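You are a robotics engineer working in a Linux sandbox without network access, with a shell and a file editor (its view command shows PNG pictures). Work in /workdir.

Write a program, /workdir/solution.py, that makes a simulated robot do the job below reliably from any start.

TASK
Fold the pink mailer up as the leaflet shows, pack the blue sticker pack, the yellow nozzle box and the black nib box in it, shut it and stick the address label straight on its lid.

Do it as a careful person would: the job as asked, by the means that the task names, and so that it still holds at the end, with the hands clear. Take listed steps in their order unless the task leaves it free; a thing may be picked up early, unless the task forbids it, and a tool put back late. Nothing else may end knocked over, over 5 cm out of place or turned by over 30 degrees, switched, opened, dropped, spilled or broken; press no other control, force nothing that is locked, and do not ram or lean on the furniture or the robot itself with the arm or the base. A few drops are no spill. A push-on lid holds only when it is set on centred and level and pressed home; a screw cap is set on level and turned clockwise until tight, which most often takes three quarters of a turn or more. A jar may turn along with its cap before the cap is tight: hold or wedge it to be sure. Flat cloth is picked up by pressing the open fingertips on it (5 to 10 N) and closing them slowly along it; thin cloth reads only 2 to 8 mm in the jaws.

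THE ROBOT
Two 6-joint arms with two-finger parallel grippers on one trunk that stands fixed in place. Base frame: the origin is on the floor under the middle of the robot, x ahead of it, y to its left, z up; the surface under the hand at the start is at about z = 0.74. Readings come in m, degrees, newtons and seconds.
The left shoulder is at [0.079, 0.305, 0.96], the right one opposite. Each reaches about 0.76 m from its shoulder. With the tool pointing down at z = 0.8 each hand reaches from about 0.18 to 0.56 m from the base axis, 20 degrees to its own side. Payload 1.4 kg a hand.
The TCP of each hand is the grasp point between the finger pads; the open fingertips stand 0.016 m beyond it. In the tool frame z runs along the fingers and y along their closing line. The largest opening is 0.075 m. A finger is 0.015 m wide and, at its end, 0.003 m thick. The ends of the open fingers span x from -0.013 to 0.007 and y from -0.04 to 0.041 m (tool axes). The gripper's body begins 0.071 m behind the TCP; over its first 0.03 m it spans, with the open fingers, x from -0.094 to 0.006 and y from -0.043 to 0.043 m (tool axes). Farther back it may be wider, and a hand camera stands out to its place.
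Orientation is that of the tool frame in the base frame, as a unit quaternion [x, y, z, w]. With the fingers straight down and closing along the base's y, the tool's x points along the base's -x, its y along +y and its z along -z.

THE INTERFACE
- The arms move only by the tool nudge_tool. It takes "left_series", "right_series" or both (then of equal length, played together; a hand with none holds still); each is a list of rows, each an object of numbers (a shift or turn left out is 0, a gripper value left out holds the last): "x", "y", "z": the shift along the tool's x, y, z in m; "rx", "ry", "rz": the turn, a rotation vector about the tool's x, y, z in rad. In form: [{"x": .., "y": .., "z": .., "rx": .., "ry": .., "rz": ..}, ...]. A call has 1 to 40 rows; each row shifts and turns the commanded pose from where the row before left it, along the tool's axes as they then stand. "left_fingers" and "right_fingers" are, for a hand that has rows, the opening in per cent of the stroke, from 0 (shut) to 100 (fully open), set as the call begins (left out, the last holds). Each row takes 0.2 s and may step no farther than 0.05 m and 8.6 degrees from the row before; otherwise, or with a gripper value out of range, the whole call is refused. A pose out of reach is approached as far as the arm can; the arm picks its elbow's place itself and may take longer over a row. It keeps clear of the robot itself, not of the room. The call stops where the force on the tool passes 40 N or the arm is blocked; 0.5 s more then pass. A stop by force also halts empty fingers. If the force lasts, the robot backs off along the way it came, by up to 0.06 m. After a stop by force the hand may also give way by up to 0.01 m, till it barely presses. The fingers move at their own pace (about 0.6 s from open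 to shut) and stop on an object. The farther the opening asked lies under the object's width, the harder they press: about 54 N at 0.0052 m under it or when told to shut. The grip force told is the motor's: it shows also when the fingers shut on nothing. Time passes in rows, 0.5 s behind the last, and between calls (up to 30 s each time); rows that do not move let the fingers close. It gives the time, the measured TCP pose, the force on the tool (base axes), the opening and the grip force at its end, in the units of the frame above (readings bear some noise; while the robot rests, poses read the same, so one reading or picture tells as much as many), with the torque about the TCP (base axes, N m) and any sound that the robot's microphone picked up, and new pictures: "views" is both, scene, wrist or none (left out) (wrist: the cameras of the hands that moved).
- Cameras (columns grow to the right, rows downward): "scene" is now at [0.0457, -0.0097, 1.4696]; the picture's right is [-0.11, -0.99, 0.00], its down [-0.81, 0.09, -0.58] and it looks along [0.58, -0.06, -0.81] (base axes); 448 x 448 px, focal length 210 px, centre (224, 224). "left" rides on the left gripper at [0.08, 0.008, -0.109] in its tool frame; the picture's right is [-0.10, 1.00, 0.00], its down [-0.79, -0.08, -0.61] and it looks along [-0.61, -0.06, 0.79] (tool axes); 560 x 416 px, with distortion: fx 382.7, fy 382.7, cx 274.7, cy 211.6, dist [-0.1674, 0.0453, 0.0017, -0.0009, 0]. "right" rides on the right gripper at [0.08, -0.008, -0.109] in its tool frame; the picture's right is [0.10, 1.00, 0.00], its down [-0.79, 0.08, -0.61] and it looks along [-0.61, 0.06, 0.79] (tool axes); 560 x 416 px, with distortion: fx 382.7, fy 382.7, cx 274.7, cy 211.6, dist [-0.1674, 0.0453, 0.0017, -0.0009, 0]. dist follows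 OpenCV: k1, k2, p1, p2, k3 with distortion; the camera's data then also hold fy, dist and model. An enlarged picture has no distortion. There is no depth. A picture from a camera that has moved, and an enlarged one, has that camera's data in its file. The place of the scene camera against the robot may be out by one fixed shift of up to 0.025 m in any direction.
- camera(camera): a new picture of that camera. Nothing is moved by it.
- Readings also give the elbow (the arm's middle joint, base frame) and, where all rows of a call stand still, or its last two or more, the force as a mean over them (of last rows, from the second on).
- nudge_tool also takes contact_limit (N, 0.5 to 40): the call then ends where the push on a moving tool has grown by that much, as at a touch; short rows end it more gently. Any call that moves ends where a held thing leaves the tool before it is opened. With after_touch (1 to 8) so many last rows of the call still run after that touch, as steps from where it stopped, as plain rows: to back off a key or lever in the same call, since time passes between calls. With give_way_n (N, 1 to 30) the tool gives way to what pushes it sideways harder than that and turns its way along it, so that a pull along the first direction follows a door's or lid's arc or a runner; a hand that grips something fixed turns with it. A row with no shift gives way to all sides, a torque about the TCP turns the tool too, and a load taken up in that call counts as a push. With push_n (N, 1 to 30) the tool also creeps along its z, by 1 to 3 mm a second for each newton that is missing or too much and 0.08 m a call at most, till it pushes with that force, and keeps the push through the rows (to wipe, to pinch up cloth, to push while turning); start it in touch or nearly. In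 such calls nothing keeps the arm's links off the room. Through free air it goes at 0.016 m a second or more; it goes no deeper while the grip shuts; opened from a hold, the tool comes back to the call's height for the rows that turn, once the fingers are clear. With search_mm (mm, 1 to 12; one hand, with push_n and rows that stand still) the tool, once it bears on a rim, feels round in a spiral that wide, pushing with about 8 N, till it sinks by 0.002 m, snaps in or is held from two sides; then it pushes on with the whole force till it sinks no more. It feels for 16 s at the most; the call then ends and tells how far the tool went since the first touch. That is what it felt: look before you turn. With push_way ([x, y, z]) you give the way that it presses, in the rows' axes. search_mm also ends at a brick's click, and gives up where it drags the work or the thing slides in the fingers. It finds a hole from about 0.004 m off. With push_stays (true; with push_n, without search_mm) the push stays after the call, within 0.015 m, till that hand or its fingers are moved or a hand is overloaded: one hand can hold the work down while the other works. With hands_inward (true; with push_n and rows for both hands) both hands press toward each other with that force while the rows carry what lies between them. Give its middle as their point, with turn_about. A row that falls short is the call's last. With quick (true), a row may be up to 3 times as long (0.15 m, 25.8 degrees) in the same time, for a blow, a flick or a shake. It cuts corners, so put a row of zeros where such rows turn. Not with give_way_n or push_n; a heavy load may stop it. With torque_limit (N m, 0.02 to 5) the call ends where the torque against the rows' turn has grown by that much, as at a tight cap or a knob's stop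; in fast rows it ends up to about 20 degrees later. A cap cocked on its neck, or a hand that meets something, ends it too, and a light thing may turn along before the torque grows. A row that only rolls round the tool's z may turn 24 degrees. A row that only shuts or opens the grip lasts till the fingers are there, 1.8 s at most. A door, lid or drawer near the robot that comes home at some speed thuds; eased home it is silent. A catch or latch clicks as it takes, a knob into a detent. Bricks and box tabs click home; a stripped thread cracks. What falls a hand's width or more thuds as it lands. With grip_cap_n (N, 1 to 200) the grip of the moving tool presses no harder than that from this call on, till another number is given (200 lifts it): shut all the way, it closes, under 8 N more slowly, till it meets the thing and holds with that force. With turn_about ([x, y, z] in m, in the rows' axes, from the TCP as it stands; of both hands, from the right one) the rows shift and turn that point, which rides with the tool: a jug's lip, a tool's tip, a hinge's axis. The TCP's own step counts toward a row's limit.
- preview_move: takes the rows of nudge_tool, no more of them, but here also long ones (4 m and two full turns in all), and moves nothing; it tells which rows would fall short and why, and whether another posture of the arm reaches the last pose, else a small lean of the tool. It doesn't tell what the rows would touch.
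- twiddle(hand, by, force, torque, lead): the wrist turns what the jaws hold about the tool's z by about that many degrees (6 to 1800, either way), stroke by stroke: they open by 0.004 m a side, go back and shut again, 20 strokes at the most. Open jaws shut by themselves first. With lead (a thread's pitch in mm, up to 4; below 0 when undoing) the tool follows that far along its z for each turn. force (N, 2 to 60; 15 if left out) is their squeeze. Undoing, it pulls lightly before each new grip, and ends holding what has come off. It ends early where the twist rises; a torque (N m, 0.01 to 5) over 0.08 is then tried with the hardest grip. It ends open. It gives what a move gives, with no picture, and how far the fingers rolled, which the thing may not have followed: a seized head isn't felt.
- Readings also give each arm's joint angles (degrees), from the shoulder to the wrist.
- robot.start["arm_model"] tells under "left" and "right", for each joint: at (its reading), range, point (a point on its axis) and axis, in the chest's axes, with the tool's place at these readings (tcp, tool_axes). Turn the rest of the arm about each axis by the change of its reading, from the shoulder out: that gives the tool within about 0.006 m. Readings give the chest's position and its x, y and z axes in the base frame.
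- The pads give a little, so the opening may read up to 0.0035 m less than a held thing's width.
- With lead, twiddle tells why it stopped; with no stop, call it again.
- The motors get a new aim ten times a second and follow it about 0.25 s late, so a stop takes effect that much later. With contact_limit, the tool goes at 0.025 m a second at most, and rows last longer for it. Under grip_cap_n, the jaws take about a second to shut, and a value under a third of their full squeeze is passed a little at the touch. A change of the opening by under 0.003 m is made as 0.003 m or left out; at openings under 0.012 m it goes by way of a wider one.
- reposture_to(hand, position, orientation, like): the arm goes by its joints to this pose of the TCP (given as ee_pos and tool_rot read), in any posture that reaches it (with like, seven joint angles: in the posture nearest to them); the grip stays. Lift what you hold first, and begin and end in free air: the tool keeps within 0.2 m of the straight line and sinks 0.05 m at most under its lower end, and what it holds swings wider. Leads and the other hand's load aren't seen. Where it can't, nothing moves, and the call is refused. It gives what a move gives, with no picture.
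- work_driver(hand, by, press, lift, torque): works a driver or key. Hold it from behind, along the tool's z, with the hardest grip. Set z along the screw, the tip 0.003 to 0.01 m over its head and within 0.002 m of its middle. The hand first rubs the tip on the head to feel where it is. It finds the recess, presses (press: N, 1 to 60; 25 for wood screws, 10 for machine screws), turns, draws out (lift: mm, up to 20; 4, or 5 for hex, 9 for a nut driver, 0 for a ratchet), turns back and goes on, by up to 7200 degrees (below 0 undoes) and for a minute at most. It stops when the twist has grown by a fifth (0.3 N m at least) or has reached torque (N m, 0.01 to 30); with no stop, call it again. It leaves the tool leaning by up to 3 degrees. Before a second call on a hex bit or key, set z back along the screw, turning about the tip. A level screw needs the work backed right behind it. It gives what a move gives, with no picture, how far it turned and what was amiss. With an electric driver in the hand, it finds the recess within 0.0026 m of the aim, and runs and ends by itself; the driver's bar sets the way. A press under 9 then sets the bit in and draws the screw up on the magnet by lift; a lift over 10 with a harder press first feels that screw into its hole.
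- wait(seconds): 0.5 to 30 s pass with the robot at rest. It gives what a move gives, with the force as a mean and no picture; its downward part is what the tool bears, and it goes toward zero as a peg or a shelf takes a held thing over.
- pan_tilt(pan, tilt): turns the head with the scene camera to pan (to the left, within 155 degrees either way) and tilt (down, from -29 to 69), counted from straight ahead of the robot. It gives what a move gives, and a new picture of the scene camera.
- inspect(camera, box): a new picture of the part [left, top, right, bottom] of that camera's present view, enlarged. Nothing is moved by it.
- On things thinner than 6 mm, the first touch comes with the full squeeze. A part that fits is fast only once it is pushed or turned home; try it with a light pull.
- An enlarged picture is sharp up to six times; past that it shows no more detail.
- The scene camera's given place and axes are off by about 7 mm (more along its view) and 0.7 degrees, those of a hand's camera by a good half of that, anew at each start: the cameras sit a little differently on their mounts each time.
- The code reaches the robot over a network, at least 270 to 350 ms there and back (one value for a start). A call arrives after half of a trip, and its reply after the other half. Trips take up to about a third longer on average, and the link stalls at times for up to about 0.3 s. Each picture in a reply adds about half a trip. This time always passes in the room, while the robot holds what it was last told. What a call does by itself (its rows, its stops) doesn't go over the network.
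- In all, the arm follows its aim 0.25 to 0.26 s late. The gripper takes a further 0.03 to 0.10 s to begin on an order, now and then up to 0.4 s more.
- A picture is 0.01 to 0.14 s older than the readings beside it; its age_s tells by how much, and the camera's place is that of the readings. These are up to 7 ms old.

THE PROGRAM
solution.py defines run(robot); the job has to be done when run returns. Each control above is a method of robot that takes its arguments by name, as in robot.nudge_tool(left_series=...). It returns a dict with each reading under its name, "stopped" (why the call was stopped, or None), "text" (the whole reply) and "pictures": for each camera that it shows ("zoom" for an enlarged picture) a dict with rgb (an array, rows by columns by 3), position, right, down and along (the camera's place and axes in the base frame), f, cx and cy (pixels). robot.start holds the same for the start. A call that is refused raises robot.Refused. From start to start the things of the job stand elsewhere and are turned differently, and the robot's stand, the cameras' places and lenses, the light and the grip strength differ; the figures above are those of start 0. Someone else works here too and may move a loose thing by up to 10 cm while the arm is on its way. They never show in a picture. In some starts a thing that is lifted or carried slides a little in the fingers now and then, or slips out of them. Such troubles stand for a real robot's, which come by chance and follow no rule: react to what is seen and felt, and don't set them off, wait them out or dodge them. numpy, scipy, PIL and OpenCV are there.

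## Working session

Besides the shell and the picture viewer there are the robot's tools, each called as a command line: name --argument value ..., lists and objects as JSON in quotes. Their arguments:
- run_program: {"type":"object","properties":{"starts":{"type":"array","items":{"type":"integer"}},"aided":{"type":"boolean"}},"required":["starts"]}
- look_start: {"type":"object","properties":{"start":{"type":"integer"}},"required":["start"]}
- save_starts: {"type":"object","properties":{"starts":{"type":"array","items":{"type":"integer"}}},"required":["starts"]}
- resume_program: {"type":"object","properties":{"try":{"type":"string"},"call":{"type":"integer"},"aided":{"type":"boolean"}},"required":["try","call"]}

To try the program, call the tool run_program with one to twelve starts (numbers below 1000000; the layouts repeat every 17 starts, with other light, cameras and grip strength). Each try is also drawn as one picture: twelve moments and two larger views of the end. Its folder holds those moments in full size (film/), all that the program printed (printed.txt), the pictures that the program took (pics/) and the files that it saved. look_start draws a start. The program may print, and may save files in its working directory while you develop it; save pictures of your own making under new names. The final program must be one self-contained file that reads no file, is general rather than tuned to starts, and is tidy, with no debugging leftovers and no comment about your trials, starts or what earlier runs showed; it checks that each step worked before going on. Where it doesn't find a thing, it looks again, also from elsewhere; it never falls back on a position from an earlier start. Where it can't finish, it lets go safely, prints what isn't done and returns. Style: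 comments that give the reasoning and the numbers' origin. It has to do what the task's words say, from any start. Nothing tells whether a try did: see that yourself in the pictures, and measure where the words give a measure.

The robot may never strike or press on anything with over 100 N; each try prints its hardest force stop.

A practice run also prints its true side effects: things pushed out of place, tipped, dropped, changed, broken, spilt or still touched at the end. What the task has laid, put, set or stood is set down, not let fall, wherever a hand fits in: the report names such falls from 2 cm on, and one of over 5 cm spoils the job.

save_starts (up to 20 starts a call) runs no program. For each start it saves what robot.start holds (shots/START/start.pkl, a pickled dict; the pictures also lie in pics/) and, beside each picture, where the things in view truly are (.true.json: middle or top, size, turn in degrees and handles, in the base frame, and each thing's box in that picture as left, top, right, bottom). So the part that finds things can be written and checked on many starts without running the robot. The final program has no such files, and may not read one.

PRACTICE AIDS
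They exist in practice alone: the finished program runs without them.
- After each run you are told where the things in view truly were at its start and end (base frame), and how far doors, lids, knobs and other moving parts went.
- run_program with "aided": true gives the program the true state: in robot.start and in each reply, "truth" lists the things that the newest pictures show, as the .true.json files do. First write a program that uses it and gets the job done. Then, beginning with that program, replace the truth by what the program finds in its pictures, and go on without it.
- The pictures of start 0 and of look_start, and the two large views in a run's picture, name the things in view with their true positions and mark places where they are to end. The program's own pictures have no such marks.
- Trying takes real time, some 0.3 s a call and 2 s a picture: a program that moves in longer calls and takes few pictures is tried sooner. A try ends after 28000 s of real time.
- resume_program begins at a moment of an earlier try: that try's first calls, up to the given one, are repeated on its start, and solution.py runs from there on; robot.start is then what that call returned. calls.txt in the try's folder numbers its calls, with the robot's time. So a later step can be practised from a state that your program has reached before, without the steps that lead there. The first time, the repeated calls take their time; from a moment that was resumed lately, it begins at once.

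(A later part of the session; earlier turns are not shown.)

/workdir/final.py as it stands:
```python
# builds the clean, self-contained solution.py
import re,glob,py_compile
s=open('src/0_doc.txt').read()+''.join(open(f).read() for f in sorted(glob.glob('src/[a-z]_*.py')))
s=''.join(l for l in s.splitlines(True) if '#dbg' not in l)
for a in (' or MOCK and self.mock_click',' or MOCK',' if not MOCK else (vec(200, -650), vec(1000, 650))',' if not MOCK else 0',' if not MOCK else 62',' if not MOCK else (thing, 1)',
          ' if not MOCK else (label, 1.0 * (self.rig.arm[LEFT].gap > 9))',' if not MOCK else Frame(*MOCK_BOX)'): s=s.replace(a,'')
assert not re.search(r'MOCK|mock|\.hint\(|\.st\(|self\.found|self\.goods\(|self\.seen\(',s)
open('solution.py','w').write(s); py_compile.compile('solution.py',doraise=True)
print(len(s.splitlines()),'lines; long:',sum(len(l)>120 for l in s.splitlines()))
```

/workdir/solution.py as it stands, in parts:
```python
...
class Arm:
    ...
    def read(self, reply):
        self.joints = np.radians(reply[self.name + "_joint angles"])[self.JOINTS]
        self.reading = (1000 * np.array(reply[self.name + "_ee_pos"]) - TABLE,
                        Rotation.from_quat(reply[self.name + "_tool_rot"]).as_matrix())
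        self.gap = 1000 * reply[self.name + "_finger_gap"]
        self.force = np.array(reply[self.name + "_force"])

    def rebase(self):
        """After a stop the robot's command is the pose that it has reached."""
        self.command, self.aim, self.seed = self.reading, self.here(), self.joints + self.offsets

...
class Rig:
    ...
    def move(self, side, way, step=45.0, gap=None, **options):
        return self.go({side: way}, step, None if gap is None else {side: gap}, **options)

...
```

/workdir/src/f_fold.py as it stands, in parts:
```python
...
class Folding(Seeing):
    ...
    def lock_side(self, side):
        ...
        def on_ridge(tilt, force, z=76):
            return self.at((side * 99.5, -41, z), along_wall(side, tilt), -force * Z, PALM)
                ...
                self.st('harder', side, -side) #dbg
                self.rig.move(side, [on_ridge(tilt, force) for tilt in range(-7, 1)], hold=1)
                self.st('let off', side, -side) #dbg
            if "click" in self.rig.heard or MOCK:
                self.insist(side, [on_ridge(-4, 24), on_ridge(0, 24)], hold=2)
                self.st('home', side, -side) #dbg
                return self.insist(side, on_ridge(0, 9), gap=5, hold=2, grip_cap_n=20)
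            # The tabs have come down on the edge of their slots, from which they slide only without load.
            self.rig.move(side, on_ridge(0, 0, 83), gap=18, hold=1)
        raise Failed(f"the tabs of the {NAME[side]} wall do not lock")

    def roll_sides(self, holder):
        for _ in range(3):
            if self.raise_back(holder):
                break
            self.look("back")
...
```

```bash
cd /workdir; grep -hE "twisted|\]palm|\]harder|short:|click" runs/07[0134]_*/log.txt | cut -c1-110
```

```text
[166]twisted l(-104,28,32.7)F(-2,-2,2)g13 r(103,26,41.3)F(-0,2,8)g2  |4,3 y-1 t0
  !! 167 heard: click, click
[167]palm l(-97,-41,77.7)F(2,-1,23)g13 r(103,26,41.2)F(0,2,7)g2 Li=99 Lt=81 |4,2 y-1 t0
[179]twisted r(106,26,29.3)F(0,-2,1)g14 l(-101,-38,80.0)F(1,-0,10)g9  |0,7 y-0 t0
[180]palm r(97,-42,77.2)F(-1,-4,26)g14 l(-101,-37,79.9)F(1,-0,10)g9  |0,7 y-0 t0
[181]harder r(98,-43,75.7)F(-2,-3,28)g14 l(-101,-37,79.9)F(1,-0,10)g9  |0,7 y-0 t0
[186]twisted r(107,20,23.2)F(1,-1,0)g13 l(-98,-37,79.3)F(-2,-1,13)g9 Ri=106 Rt=74 |0,9 y1 t0
  !! 187 heard: click, click
[187]palm r(98,-47,73.8)F(-1,-6,30)g13 l(-98,-37,79.1)F(-1,-1,14)g9 Ri=86 Rt=94 |0,9 y1 t0
  !! 215 right short: row 1 (row 1: the arm can't take that pose from this posture; short by 0.0 m and 3.0 deg
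  !! 307 right short: row 12 (row 12: the arm would meet the robot's body; short by 0.01 m and 0.0 degrees)
  !! 308 right short: row 1 (row 1: the arm would meet the robot's body; short by 0.006 m and 1.0 degrees)
  !! 331 right short: row 8 (row 8: the arm would meet the robot's body; short by 0.008 m and 0.0 degrees)
  !! 332 right short: row 1 (row 1: the arm would meet the robot's body; short by 0.006 m and 1.0 degrees)
  !! 344 right short: row 7 (row 7: the arm would meet the robot's body; short by 0.006 m and 0.0 degrees)
  !! 345 right short: row 1 (row 1: the arm would meet the robot's body; short by 0.004 m and 1.0 degrees)
  !! 357 right short: row 7 (row 7: the arm would meet the robot's body; short by 0.007 m and 0.0 degrees)
  !! 358 right short: row 1 (row 1: the arm would meet the robot's body; short by 0.005 m and 1.0 degrees)
[160]twisted l(-101,30,32.5)F(-1,-0,3)g13 r(101,26,41.8)F(1,-1,10)g2 Lt=58 |3,3 y-0 t0
[161]palm l(-94,-40,77.6)F(3,-4,26)g13 r(101,26,41.7)F(-0,0,8)g2 Li=111 Lt=68 |3,3 y-0 t0
[162]harder l(-94,-41,75.4)F(3,-2,25)g13 r(101,26,41.7)F(-0,0,10)g2 Li=102 Lt=78 |3,3 y-0 t0
  !! 163 heard: click, click
[176]twisted r(106,26,32.6)F(3,-2,3)g12 l(-97,-37,79.6)F(1,-1,13)g9 Rt=54 |1,5 y1 t0
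[177]palm r(96,-40,78.6)F(-1,-1,21)g13 l(-97,-37,79.6)F(0,1,13)g9 Ri=105 Rt=75 |1,5 y1 t0
  !! 178 heard: click, click
[178]harder r(97,-43,76.1)F(-2,0,24)g13 l(-97,-37,79.6)F(0,-0,12)g9 Ri=99 Rt=81 |1,5 y1 t0
[171]twisted l(-104,28,33.0)F(-1,-2,0)g12 r(101,27,43.0)F(1,-1,10)g2 Li=121 |2,3 y0 t0
[172]palm l(-95,-39,79.0)F(-0,-5,26)g12 r(101,27,42.9)F(-0,1,8)g2 Li=115 Lt=64 |2,3 y-1 t0
[173]harder l(-96,-41,76.2)F(2,-3,26)g11 r(101,27,42.9)F(0,-1,9)g2 Li=111 Lt=69 |2,3 y-1 t0
[178]twisted l(-105,25,31.4)F(-0,-1,2)g13 r(101,27,43.2)F(1,-0,8)g2 Li=114 Lt=66 |2,3 y-1 t0
[179]palm l(-96,-42,78.1)F(2,-4,23)g13 r(101,27,43.2)F(-0,-0,7)g2 Li=105 Lt=75 |2,3 y-1 t0
  !! 180 heard: click, click
[180]harder l(-97,-43,74.7)F(3,-3,26)g13 r(101,27,43.1)F(0,0,9)g2 Li=95 Lt=85 |2,3 y-1 t0
[194]twisted r(105,28,34.1)F(1,-0,4)g12 l(-100,-38,79.1)F(1,-0,12)g9  |-1,7 y1 t0
  !! 195 heard: click, click
[195]palm r(96,-39,78.6)F(-3,-1,17)g11 l(-100,-38,79.1)F(-1,-0,11)g9 Ri=99 Rt=81 |-1,7 y1 t0
[159]twisted r(106,29,31.4)F(1,-1,2)g14 l(-100,29,42.4)F(-1,-1,12)g2 
[160]palm r(96,-38,78.0)F(1,-5,27)g12 l(-100,29,42.3)F(-0,0,9)g2 
[161]harder r(97,-39,75.8)F(1,-4,25)g12 l(-100,29,42.3)F(-0,0,11)g2 
  !! 162 heard: click, click
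[175]twisted l(-102,27,32.1)F(1,2,0)g12 r(100,-35,78.7)F(2,-1,8)g9 
  !! 176 heard: click, click
[176]palm l(-93,-38,77.8)F(2,-1,19)g14 r(100,-35,78.6)F(1,-0,10)g9 
  !! 136 left short: row 15 (row 15: joint 4 at its end (1 is at the shoulder); short by 0.004 m and 0.0 degre
  !! 159 left short: row 1 (row 1: the arm can't take that pose from this posture; short by 0.0 m and 5.0 degr
[160]twisted l(-103,28,30.5)F(4,-1,4)g11 r(103,25,42.1)F(1,0,9)g2 
[161]palm l(-98,-42,73.8)F(2,-7,33)g13 r(103,25,41.9)F(-0,1,7)g2 
[162]harder l(-98,-42,73.7)F(0,-8,34)g14 r(103,25,41.9)F(1,1,7)g2 
[168]twisted l(-102,24,25.8)F(0,0,5)g14 r(104,26,40.6)F(2,-2,14)g2 
  !! 169 heard: click, click
[169]palm l(-96,-44,73.1)F(4,-5,30)g13 r(104,27,40.4)F(1,-3,14)g2 
[185]twisted r(109,29,32.5)F(3,-0,3)g13 l(-98,-40,78.2)F(-1,-5,26)g9 
  !! 186 heard: click, click
[186]palm r(98,-39,76.5)F(1,-1,17)g13 l(-98,-40,77.9)F(1,-5,26)g9 
  !! 25 right short: row 1 (row 1: the arm would meet the robot's body; short by 0.004 m and 0.0 degrees)
[176]twisted l(-105,29,34.0)F(-0,-0,2)g13 r(101,26,41.1)F(-0,-1,10)g2 
[177]palm l(-97,-40,77.7)F(1,-3,23)g13 r(101,27,41.0)F(-0,0,8)g2 
  !! 178 heard: click, click
[178]harder l(-99,-42,74.3)F(2,-2,25)g13 r(101,27,41.0)F(-0,-0,8)g2 
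  !! 192 right short: row 1 (row 1: the arm can't take that pose from this posture; short by 0.0 m and 5.0 deg
[193]twisted r(103,31,32.7)F(-2,1,5)g13 l(-102,-37,78.8)F(-1,-1,10)g9 
[196]palm r(94,-39,74.8)F(-0,-3,28)g14 l(-102,-37,78.2)F(-1,4,12)g9 
[197]harder r(94,-40,74.6)F(-2,1,29)g14 l(-102,-37,78.2)F(-1,4,13)g9 
[203]twisted r(107,19,23.3)F(2,-2,4)g13 l(-100,-37,78.2)F(-1,2,12)g9 
  !! 204 heard: click, click
[204]palm r(98,-48,72.8)F(-1,-5,33)g12 l(-100,-38,78.0)F(1,4,12)g9 
```

```bash
cd /workdir; python3 - <<'E'
p='src/f_fold.py'; s=open(p).read()
old="""            self.rig.move(side, on_ridge(0, 0, 83), gap=18, hold=1)
"""
new="""            self.rig.move(side, on_ridge(0, 0, 83), gap=18, hold=1)
            if arm.force[2] > 10:
                # A stop under load leaves the command some 7 mm too low. Clear of the ridge, it is what the arm reads.
                self.rig.move(side, on_ridge(0, 0, 98), 8, hold=1)
                arm.rebase()
                self.rig.move(side, on_ridge(0, 0, 83), 8)
"""
assert s.count(old)==1
open(p,'w').write(s.replace(old,new))
E
./b.sh x5; Q=1 python3 dev/mock.py 7 376,-106,0 2>&1 | tail -5; python3 final.py; wc -l solution.py; python3 -c "import ast;ast.parse(open('solution.py').read())"; grep -nE "dbg|MOCK|truth|open\(" solution.py | head
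```

```text
stick the label on
   soft [ -0.  -21.9  86.8] -21.882917236212553 86.8298245314679 2.5 [ 0.6  0.2 -0.2] 0.1
   hard [ -0.  -21.9  86.8] 2.5 [ 0.6  0.2 -0.2] 0.1
see that the lid has stayed shut
time 681
1776 lines; long: 1
1776 solution.py
```

```bash
cd /workdir; cat final.py; awk 'length>120{print FILENAME": "FNR": "$0}' solution.py
```

```text
# builds the clean, self-contained solution.py
import re,glob,py_compile
s=open('src/0_doc.txt').read()+''.join(open(f).read() for f in sorted(glob.glob('src/[a-z]_*.py')))
s=''.join(l for l in s.splitlines(True) if '#dbg' not in l)
for a in (' or MOCK and self.mock_click',' or MOCK',' if not MOCK else (vec(200, -650), vec(1000, 650))',' if not MOCK else 0',' if not MOCK else 62',' if not MOCK else (thing, 1)',
          ' if not MOCK else (label, 1.0 * (self.rig.arm[LEFT].gap > 9))',' if not MOCK else Frame(*MOCK_BOX)'): s=s.replace(a,'')
assert not re.search(r'MOCK|mock|\.hint\(|\.st\(|self\.found|self\.goods\(|self\.seen\(',s)
open('solution.py','w').write(s); py_compile.compile('solution.py',doraise=True)
print(len(s.splitlines()),'lines; long:',sum(len(l)>120 for l in s.splitlines()))
solution.py: 1124:         """Two fingertips on the side walls slide and turn the blank. It lags, so they go a larger `share` of the way."""
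```

```bash
cd /workdir; python3 - <<'E'
p='src/f_fold.py'; s=open(p).read()
old='"""Two fingertips on the side walls slide and turn the blank. It lags, so they go a larger `share` of the way."""'
new='"""Two fingertips on the side walls slide and turn the blank. It lags, so they go `share` times as far."""'
assert s.count(old)==1
open(p,'w').write(s.replace(old,new))
E
python3 final.py; cp solution.py /tmp/solution_075.py
```

```text
1776 lines; long: 0
```

run_program --starts '[244,246]'

```text
start 244: the program ran to its end; ended at 877 s after 375 calls; force stops 2, the hardest at 45 N; side effects: none; picture: runs/075_start244/film.png
truly, at the start (base frame, m): pink mailer middle [0.387, -0.163, 0.741], turned -116.0 degrees; blue sticker pack middle [0.4, -0.515, 0.756], turned 98.0 degrees; pink mailer inside top [0.391, -0.165, 0.743], turned -116.0 degrees; yellow nozzle box middle [0.316, -0.528, 0.756], turned 98.0 degrees; black nib box middle [0.485, -0.503, 0.756], turned 98.0 degrees; address label middle [0.352, 0.213, 0.815], turned -103.0 degrees; pink mailer left front ear middle [0.355, -0.004, 0.741], turned to -0.0 degrees (shut 90.0, open 0.0); pink mailer right inner wall middle [0.293, -0.357, 0.741], turned to 0.0 degrees (shut 90.0, open 0.0); order goods board middle [0.4, -0.515, 0.744], turned 98.0 degrees; pink mailer right wall top middle [0.31, -0.323, 0.741], turned to 0.0 degrees (shut 90.0, open 0.0); pink mailer front wall middle [0.298, -0.12, 0.741], turned to 0.0 degrees (shut 90.0, open 0.0); pink mailer right outer wall middle [0.326, -0.288, 0.741], turned to 0.0 degrees (shut 90.0, open 0.0); pink mailer right back ear middle [0.419, -0.322, 0.741], turned to 0.0 degrees (shut 90.0, open 0.0); pink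 mailer left outer wall middle [0.448, -0.038, 0.741], turned to 0.0 degrees (shut 90.0, open 0.0); pink mailer left wall top middle [0.465, -0.003, 0.741], turned to 0.0 degrees (shut 90.0, open 0.0); label feeder middle [0.389, 0.205, 0.777], turned -103.0 degrees
truly, at the end (base frame, m): pink mailer middle [0.437, -0.032, 0.741], turned -88.0 degrees; blue sticker pack middle [0.433, 0.022, 0.751], turned -177.0 degrees; pink mailer inside top [0.441, -0.032, 0.743], turned -88.0 degrees; yellow nozzle box middle [0.436, -0.038, 0.751], turned -177.0 degrees; black nib box middle [0.485, -0.529, 0.756], turned 93.0 degrees; address label middle [0.352, 0.213, 0.815], turned -103.0 degrees; order goods board middle [0.4, -0.534, 0.744], turned 93.0 degrees; label feeder middle [0.389, 0.205, 0.777], turned -103.0 degrees
truly, parts that move: pink mailer left front ear turns from 90 (shut) to 0 (open) degrees: -0 at the start, -7.4 to 172 on the way, 89.6 at the end; pink mailer right inner wall turns from 90 (shut) to 0 (open) degrees: 0 at the start, 0 to 107.8 on the way, 85.9 at the end; pink mailer right wall top turns from 90 (shut) to 0 (open) degrees: 0 at the start, 0 to 98.3 on the way, 93.5 at the end; pink mailer front wall turns from 90 (shut) to 0 (open) degrees: 0 at the start, 0 to 138.6 on the way, 89.3 at the end; pink mailer right outer wall turns from 90 (shut) to 0 (open) degrees: 0 at the start, 0 to 91.8 on the way, 89.6 at the end; pink mailer right back ear turns from 90 (shut) to 0 (open) degrees: 0 at the start, -0.1 to 166.7 on the way, 89.6 at the end; pink mailer left outer wall turns from 90 (shut) to 0 (open) degrees: 0 at the start, -0.1 to 90.4 on the way, 89.6 at the end; pink mailer left wall top turns from 90 (shut) to 0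 (open) degrees: 0 at the start, 0 to 92.5 on the way, 91.3 at the end
Stopped: the black nib box is not packed. Not done: pack the goods, fold the right wing, fold the left wing, fold the tuck, shut the lid, stick the label on, see that the lid has stayed shut.

start 246: the program ran to its end; ended at 428 s after 173 calls; force stops 0; side effects: none; picture: runs/075_start246/film.png
truly, at the start (base frame, m): pink mailer middle [0.434, -0.065, 0.741], turned -124.0 degrees; blue sticker pack middle [0.483, -0.454, 0.756], turned 150.0 degrees; pink mailer inside top [0.437, -0.067, 0.743], turned -124.0 degrees; yellow nozzle box middle [0.441, -0.528, 0.756], turned 150.0 degrees; black nib box middle [0.525, -0.38, 0.756], turned 150.0 degrees; address label middle [0.472, 0.309, 0.815], turned -88.0 degrees; label feeder middle [0.51, 0.311, 0.777], turned -88.0 degrees; pink mailer left front ear middle [0.423, 0.096, 0.741], turned to -0.0 degrees (shut 90.0, open 0.0); order goods board middle [0.483, -0.454, 0.744], turned 150.0 degrees; pink mailer right inner wall middle [0.314, -0.245, 0.741], turned to 0.0 degrees (shut 90.0, open 0.0); pink mailer left inner wall middle [0.554, 0.115, 0.741], turned to 0.0 degrees (shut 90.0, open 0.0); pink mailer right wall top middle [0.335, -0.213, 0.741], turned to 0.0 degrees (shut 90.0, open 0.0); pink mailer left wall top middle [0.532, 0.083, 0.741], turned to 0.0 degrees (shut 90.0, open 0.0); pink mailer left outer wall middle [0.511, 0.051, 0.741], turned to 0.0 degrees (shut 90.0, open 0.0); pink mailer front wall middle [0.351, -0.01, 0.741], turned to 0.0 degrees (shut 90.0, open 0.0)
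truly, at the end (base frame, m): pink mailer middle [0.347, 0.019, 0.742], turned -80.0 degrees; blue sticker pack middle [0.483, -0.454, 0.756], turned 150.0 degrees; pink mailer inside top [0.351, 0.019, 0.743], turned -80.0 degrees; yellow nozzle box middle [0.441, -0.528, 0.756], turned 150.0 degrees; black nib box middle [0.525, -0.38, 0.756], turned 150.0 degrees; address label middle [0.472, 0.309, 0.815], turned -88.0 degrees; order goods board middle [0.483, -0.454, 0.744], turned 150.0 degrees; pink mailer left inner wall middle [0.308, 0.231, 0.742], turned to 0.5 degrees (shut 90.0, open 0.0); label feeder middle [0.51, 0.311, 0.777], turned -88.0 degrees; pink mailer left wall top middle [0.315, 0.194, 0.742], turned to 0.4 degrees (shut 90.0, open 0.0); pink mailer right inner wall middle [0.385, -0.194, 0.742], turned to -0.1 degrees (shut 90.0, open 0.0); pink mailer left front ear middle [0.249, 0.132, 0.773], turned to -0.8 degrees (shut 90.0, open 0.0); pink mailer right front ear middle [0.295, -0.122, 0.773], turned to -0.5 degrees (shut 90.0, open 0.0)
truly, parts that move: pink mailer left front ear turns from 90 (shut) to 0 (open) degrees: -0 at the start, -3.4 to -0 on the way, -0.8 at the end; pink mailer right inner wall turns from 90 (shut) to 0 (open) degrees: 0 at the start, -0.1 to 0 on the way, -0.1 at the end; pink mailer left inner wall turns from 90 (shut) to 0 (open) degrees: 0 at the start, -0.1 to 1 on the way, 0.5 at the end; pink mailer right wall top turns from 90 (shut) to 0 (open) degrees: 0 at the start, 0 to 1.1 on the way, 0.5 at the end; pink mailer left wall top turns from 90 (shut) to 0 (open) degrees: 0 at the start, 0 to 1 on the way, 0.4 at the end; pink mailer left outer wall turns from 90 (shut) to 0 (open) degrees: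 0 at the start, 0 to 0.5 on the way, -0 at the end; pink mailer front wall turns from 90 (shut) to 0 (open) degrees: 0 at the start, 0 to 136.1 on the way, 69.6 at the end; pink mailer right back ear turns from 90 (shut) to 0 (open) degrees: 0 at the start, 0 to 1 on the way, 0.6 at the end
Stopped: the right front ear panel is not folded. Not done: fold the right front ear, fold the left back ear, fold the right back ear, raise the left side, raise the right side, lock the side walls, pack the goods, fold the right wing, fold the left wing, fold the tuck, shut the lid, stick the label on, see that the lid has stayed shut.
```

```bash
cd /workdir; cat dev/pics.py; cat src/g_pack.py; cat src/j_job.py; tail -60 runs/075_start244/calls.txt | cut -c1-200; ls runs/075_start244/pics | tail -40
```

```text
# load a clean run's picture as the program gets it
import json, numpy as np
from PIL import Image
def load(path):
    j=json.load(open(path+'.json')); j['rgb']=np.array(Image.open(path+'.png').convert('RGB')); return j


# Where each thing is to lie across the box. They end 8 mm apart, which leaves room
# for a fingertip, and clear of where the lid's wings come down.
BERTHS = {"blue sticker pack": -52, "yellow nozzle box": 6, "black nib box": 58}
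LEAN = 24                               # leaning less, the hand's body meets the upright lid; more, the front wall


def way_up(thing):
    """Close to the robot the way up from a thing slants forward, past the robot's mounting plate."""
    return Z + np.clip((330 - thing.origin[0]) / 250, 0, 0.4) * U


class Packing(Folding):
    """Putting the goods into the open mailer."""

    def grasp_for(self, thing, base, width):
        """A pose that takes a thing across its width, or None if it is out of reach."""
        arm = self.rig.arm[RIGHT]
        # The hand leans along the thing: away from the mailer, or away from the robot where that is close.
        away = -V if thing.origin[0] > 280 else U
        for roll in (0, 5, -5):
            for camera in sorted((thing.rot[:, 1], -thing.rot[:, 1]), key=lambda way: -way @ away):
                height = base + 5 + abs(sin(roll)) * width / 2
                pose = Pose(thing.origin + 16 * camera + height * Z, turn(camera, roll) @ tool(camera, (camera, LEAN)))
                # The hand's own camera may yet move the aim by some 12 mm, toward the robot's body too.
                way = [pose.moved(75 * way_up(thing)), pose.moved(28 * Z), pose.moved(-3 * Z), pose.moved(-12 * U)]
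                # With the elbow bent by less than 35 degrees the forearm swings for seconds after a move.
                solved = (arm.solve(p, arm.home, 3) for p in way)
                easy = all(miss < 1 and joints[2] > np.radians(35) for joints, miss in solved)
                if easy and self.rig.reaches(RIGHT, way):
                    return pose
        return None

    def slide_thing(self, thing, base, size):
        """Slide a thing under both fingertips to where it can be taken: toward the shoulder, or away if too close."""
        arm = self.rig.arm[RIGHT]
        way = thing.rot[:, 0] * np.sign(thing.rot[:, 0] @ (arm.points[0] - thing.origin))
        way, rot, gap = (way, tool(way, (way, 38)), 36) if thing.origin[0] > 330 else (U, tool(-U, (U, 20)), 24)
        length = 42 + next((d for d in range(5, 85, 10)
                            if self.grasp_for(Frame(*(thing.origin + d * way)[:2], thing.yaw), base, size[1])), 85)
        top = Pose(thing.origin + (base + size[2]) * Z, rot, ZERO, TIP - 6 * np.sign(rot[2, 0]) * U)
        self.rig.move(RIGHT, [top.moved(70 * way_up(thing)), top.moved(15 * Z)], gap=gap)
        self.rig.move(RIGHT, top.moved(force=-6 * Z), 5, hold=2)
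        self.st('on top', RIGHT) #dbg
        top = top.moved((arm.here(top.point).place - top.place)[2] * Z)
        self.rig.move(RIGHT, [top.moved(d * way, 2 * way - 5 * Z) for d in (0, length)], 10)
        self.st('drawn', RIGHT) #dbg
        # It may have pushed a neighbour along. Going 30 mm back makes room for a finger between them.
        self.rig.move(RIGHT, [top.moved(d * way, -2 * way - 5 * Z) for d in (length, length - 30)], 10)
        self.st('back', RIGHT) #dbg
        end = arm.here(top.point)
        self.rig.move(RIGHT, [end.moved(force=-3 * Z), end, end.moved(50 * way_up(thing))], 15)
        if MOCK: self.places[[k for k, f in self.places.items() if f is thing][0]] = Frame(*(thing.origin + (length - 30) * way)[:2], thing.yaw) #dbg

    def take_up(self, name):
        """Close the right hand on a thing. Returns the hand's pose and its way up, or None if it holds nothing."""
        arm, size = self.rig.arm[RIGHT], GOODS[name]
        thing, base = self.find_thing(name)
        pose, up, wide = self.grasp_for(thing, base, size[1]), way_up(thing), min(OPEN, size[1] + 24)
        if pose is None:
            return self.slide_thing(thing, base, size)
        self.rig.move(RIGHT, pose.moved(75 * up), gap=wide)
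        self.rig.move(RIGHT, pose.moved(60 * up), 10, hold=3, views="wrist")
        seen, score = self.spot(*self.hand_views(), name.split()[0], size, base, thing, 25) if not MOCK else (thing, 1)
        self.found(name, seen, score) #dbg
        # With glare on it, the black box scores 0.3 to 0.5, and the fit strays along it toward its darker end.
        if score < 0.2:
            return None
        shift = thing.local(seen.origin) * (1, score > 0.7, 0)
        swing = turn(Z, seen.yaw - thing.yaw)
        pose = Pose(thing.world(shift) + swing @ (pose.place - thing.origin), swing @ pose.rot)
        # A finger that lands on top of something stays 16 mm too high.
        if self.rig.move(RIGHT, [pose.moved(28 * Z), pose], 12, hold=1) and arm.here().place[2] < pose.place[2] + 8:
            if abs(self.rig.grip(RIGHT, 0, hold=4, grip_cap_n=25) - size[1]) < 6 or MOCK:
                self.st('held', RIGHT) #dbg
                return pose, up
            self.rig.grip(RIGHT, wide, hold=2)
        self.st('missed', RIGHT) #dbg
        self.rig.move(RIGHT, [arm.aim.moved(25 * Z), arm.aim.moved(60 * up)], 25)
        return None

    def carry_in(self, name):
        arm, width, u, taken = self.rig.arm[RIGHT], GOODS[name][1], BERTHS[name], self.take_up(name)
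        if taken is None:
            return

        def held():
            return arm.gap > width - 6 or MOCK
        # A thing that turns in the fingers hangs 55 mm under them, so they cross the 74 mm wall at 140 mm.
        pose, up = taken
        gate = self.at((235, -35, 140), tool(-V, (-V, LEAN)))
        self.rig.move(RIGHT, [pose.moved(25 * Z), pose.moved(70 * up), gate], 35, hold=1)
        self.glance()
        # The outer finger thickens upward: near a side wall the hand leans inward to clear the wall's top.
        tilt, away = 10 * round(u / 55), 105 * Z
        place = self.at((u, -12, CARD + 5 + abs(sin(tilt)) * width / 2), tool(-V, (-V, LEAN), (-U, tilt)))
        if held():
            self.hop({RIGHT: place.moved(100 * Z)}, 140, hold=1)
            self.st('over', RIGHT) #dbg
        if held():
            self.rig.move(RIGHT, [place.moved(15 * Z), place.moved(-1 * Z)], 12, hold=1, contact_limit=18)
            self.st('down', RIGHT) #dbg
        if held() and arm.here().place[2] > place.place[2] + 22:
            # Something is in the way. Rather than let the thing fall, take it back to where it lay.
            self.hop({RIGHT: gate}, 140)
            self.rig.move(RIGHT, pose.moved(70 * up), 35)
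            self.rig.move(RIGHT, [pose.moved(25 * Z), pose], 12, contact_limit=18)
            away = 60 * up
        self.rig.grip(RIGHT, width + 6, hold=2)
        self.rig.move(RIGHT, [arm.aim.moved(25 * Z), arm.aim.moved(away)], 25)
        if MOCK: self.mock_in.add(name) #dbg

    def inside(self, name):
        """Whether a thing lies on the mailer's floor, by the last look at the mailer."""
        if MOCK: return name in self.mock_in #dbg
        thing, score = find_block(self.view, name.split()[0], GOODS[name], CARD, self.box.origin - (30, 85, 0),
                                  self.box.origin + (30, 85, 0), self.box.yaw + np.arange(-90, 90, 6), 2.0)
        self.found(name, thing, score) #dbg
        # Print on the other things scores up to 0.3.
        return score > 0.42 or (abs(self.box.local(self.places[name].origin)) < (100, 64, 1)).all()

    def pack(self):
        for name in GOODS:
            self.achieve(f"the {name} is not packed", lambda: self.inside(name), lambda: self.carry_in(name), tries=6)


class Job(Labelling):
    def __init__(self, robot):
        self.rig = Rig(robot)
        self.scene_error, self.angles, self.places = np.zeros(6), {}, {}

    def bend(self, crease, least, action, *others, tries=3):
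        """Repeat `action` until a crease rests at `least` degrees or more."""
        name = crease if isinstance(crease, str) else f"{NAME[crease[1]]} {crease[0]}"
        self.achieve(f"the {name} panel is not folded", lambda: self.angles.get(crease, 0) >= least,
                     action, crease, *others, tries=tries)

    def lay_out(self):
        self.station = choose_place(self.scene, self.box, self.table[0][0], self.places["address label"],
                                    [self.places[name] for name in GOODS]) if not MOCK else Frame(*MOCK_BOX)
        print('station', self.table, self.station.origin, self.station.yaw) #dbg
        self.slide_blank(self.station)
        self.look()
        self.square_blank(self.station, 6)

    def flat_step(self, crease, least, action, *others, tries=3):
        """As long as both sides lie flat, a blank that has strayed can be slid back first."""
        def attempt():
            if max(self.angles.get((name, s), 0) for name in ("outer", "inner") for s in NAME) < 10:
                self.square_blank(self.station, ASTRAY)
            action()
        self.bend(crease, least, attempt, *others, tries=tries)

    def roll(self):
        self.roll_sides(self.near())
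        self.look()

    def shut(self):
        self.bend("lid", 82, self.shut_lid, "tuck", tries=4)

    def give_up(self):
        """Set down what is being carried, let go and clear the work."""
        arm = self.rig.arm[RIGHT]
        if arm.gap > 30 and self.rig.reply["right_gripper_force"] > 5:
            self.rig.move(RIGHT, arm.here().moved((5 - arm.here().place[2]) * Z), 10, contact_limit=10)
        self.let_go()
        self.park()

    def steps(self):
        """The leaflet's steps, each as a name and what is to be done."""
        def sides(name, crease, least, action, *others, tries=4):
            return [(name.format(NAME[s]), partial(self.flat_step, (crease, s), least, partial(action, s),
                                                   *[(other, s) for other in others], tries=tries)) for s in NAME]
        return [
            ("find the things", self.survey),
            ("lay the blank out", self.lay_out),
            ("fold the front wall",
             partial(self.flat_step, "front", 70, lambda: self.fold_front(self.near()), tries=7)),
            *sides("fold the {} front ear", "front ear", 78, self.fold_front_ear),
            *sides("fold the {} back ear", "back ear", 78, self.crease_back_ear),
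            *sides("raise the {} side", "outer", 22, self.raise_side, "inner"),
            ("lock the side walls", self.roll),
            ("pack the goods", self.pack),
            *[(f"fold the {NAME[s]} wing", partial(self.bend, ("wing", s), 80, partial(self.fold_wing, s)))
              for s in (RIGHT, LEFT)],
            ("fold the tuck", partial(self.bend, "tuck", 35, lambda: self.fold_tuck(-self.near()))),
            ("shut the lid", self.shut),
            ("stick the label on", self.label_lid),
            ("see that the lid has stayed shut", self.shut),
        ]
316 767.9 s inspect
317 768.6 s inspect
318 769.2 s inspect
319 769.8 s preview_move
320 772.1 s nudge_tool
321 773.9 s nudge_tool
322 776.8 s nudge_tool
323 781.5 s nudge_tool
324 783.3 s nudge_tool
325 784.8 s nudge_tool
326 787.7 s nudge_tool
327 788.0 s inspect
328 788.9 s inspect
329 789.4 s inspect
330 790.0 s preview_move
331 792.3 s nudge_tool
332 794.2 s nudge_tool
333 797.1 s nudge_tool
334 802.1 s nudge_tool
335 804.0 s nudge_tool
336 805.4 s nudge_tool
337 808.3 s nudge_tool
338 808.7 s inspect
339 809.5 s inspect
340 810.0 s inspect
341 810.6 s preview_move
342 813.0 s nudge_tool
343 814.9 s nudge_tool
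344 817.8 s nudge_tool
345 822.7 s nudge_tool
346 824.5 s nudge_tool
347 826.0 s nudge_tool
348 828.9 s nudge_tool
349 829.2 s inspect
350 830.0 s inspect
351 830.6 s inspect
352 831.2 s preview_move
353 833.5 s nudge_tool
354 835.4 s nudge_tool
355 838.3 s nudge_tool
356 843.3 s nudge_tool
357 845.2 s nudge_tool
358 846.7 s nudge_tool
359 849.6 s nudge_tool
360 850.0 s inspect
361 850.8 s inspect
362 851.3 s inspect
363 852.0 s preview_move
364 854.2 s nudge_tool
365 856.1 s nudge_tool
366 859.0 s nudge_tool
367 863.7 s nudge_tool
368 865.5 s nudge_tool
369 867.1 s nudge_tool
370 870.0 s nudge_tool
371 870.3 s inspect
372 871.8 s nudge_tool
373 873.7 s nudge_tool
374 875.5 s nudge_tool
375 877.2 s nudge_tool
363_zoom.json
363_zoom.png
364_zoom.json
364_zoom.png
368_right.json
368_right.png
374_zoom.json
374_zoom.png
375_zoom.json
375_zoom.png
376_zoom.json
376_zoom.png
379_right.json
379_right.png
385_zoom.json
385_zoom.png
386_zoom.json
386_zoom.png
387_zoom.json
387_zoom.png
391_right.json
391_right.png
397_zoom.json
397_zoom.png
398_zoom.json
398_zoom.png
399_zoom.json
399_zoom.png
402_right.json
402_right.png
408_zoom.json
408_zoom.png
409_zoom.json
409_zoom.png
410_zoom.json
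410_zoom.png
413_right.json
413_right.png
420_zoom.json
420_zoom.png
```

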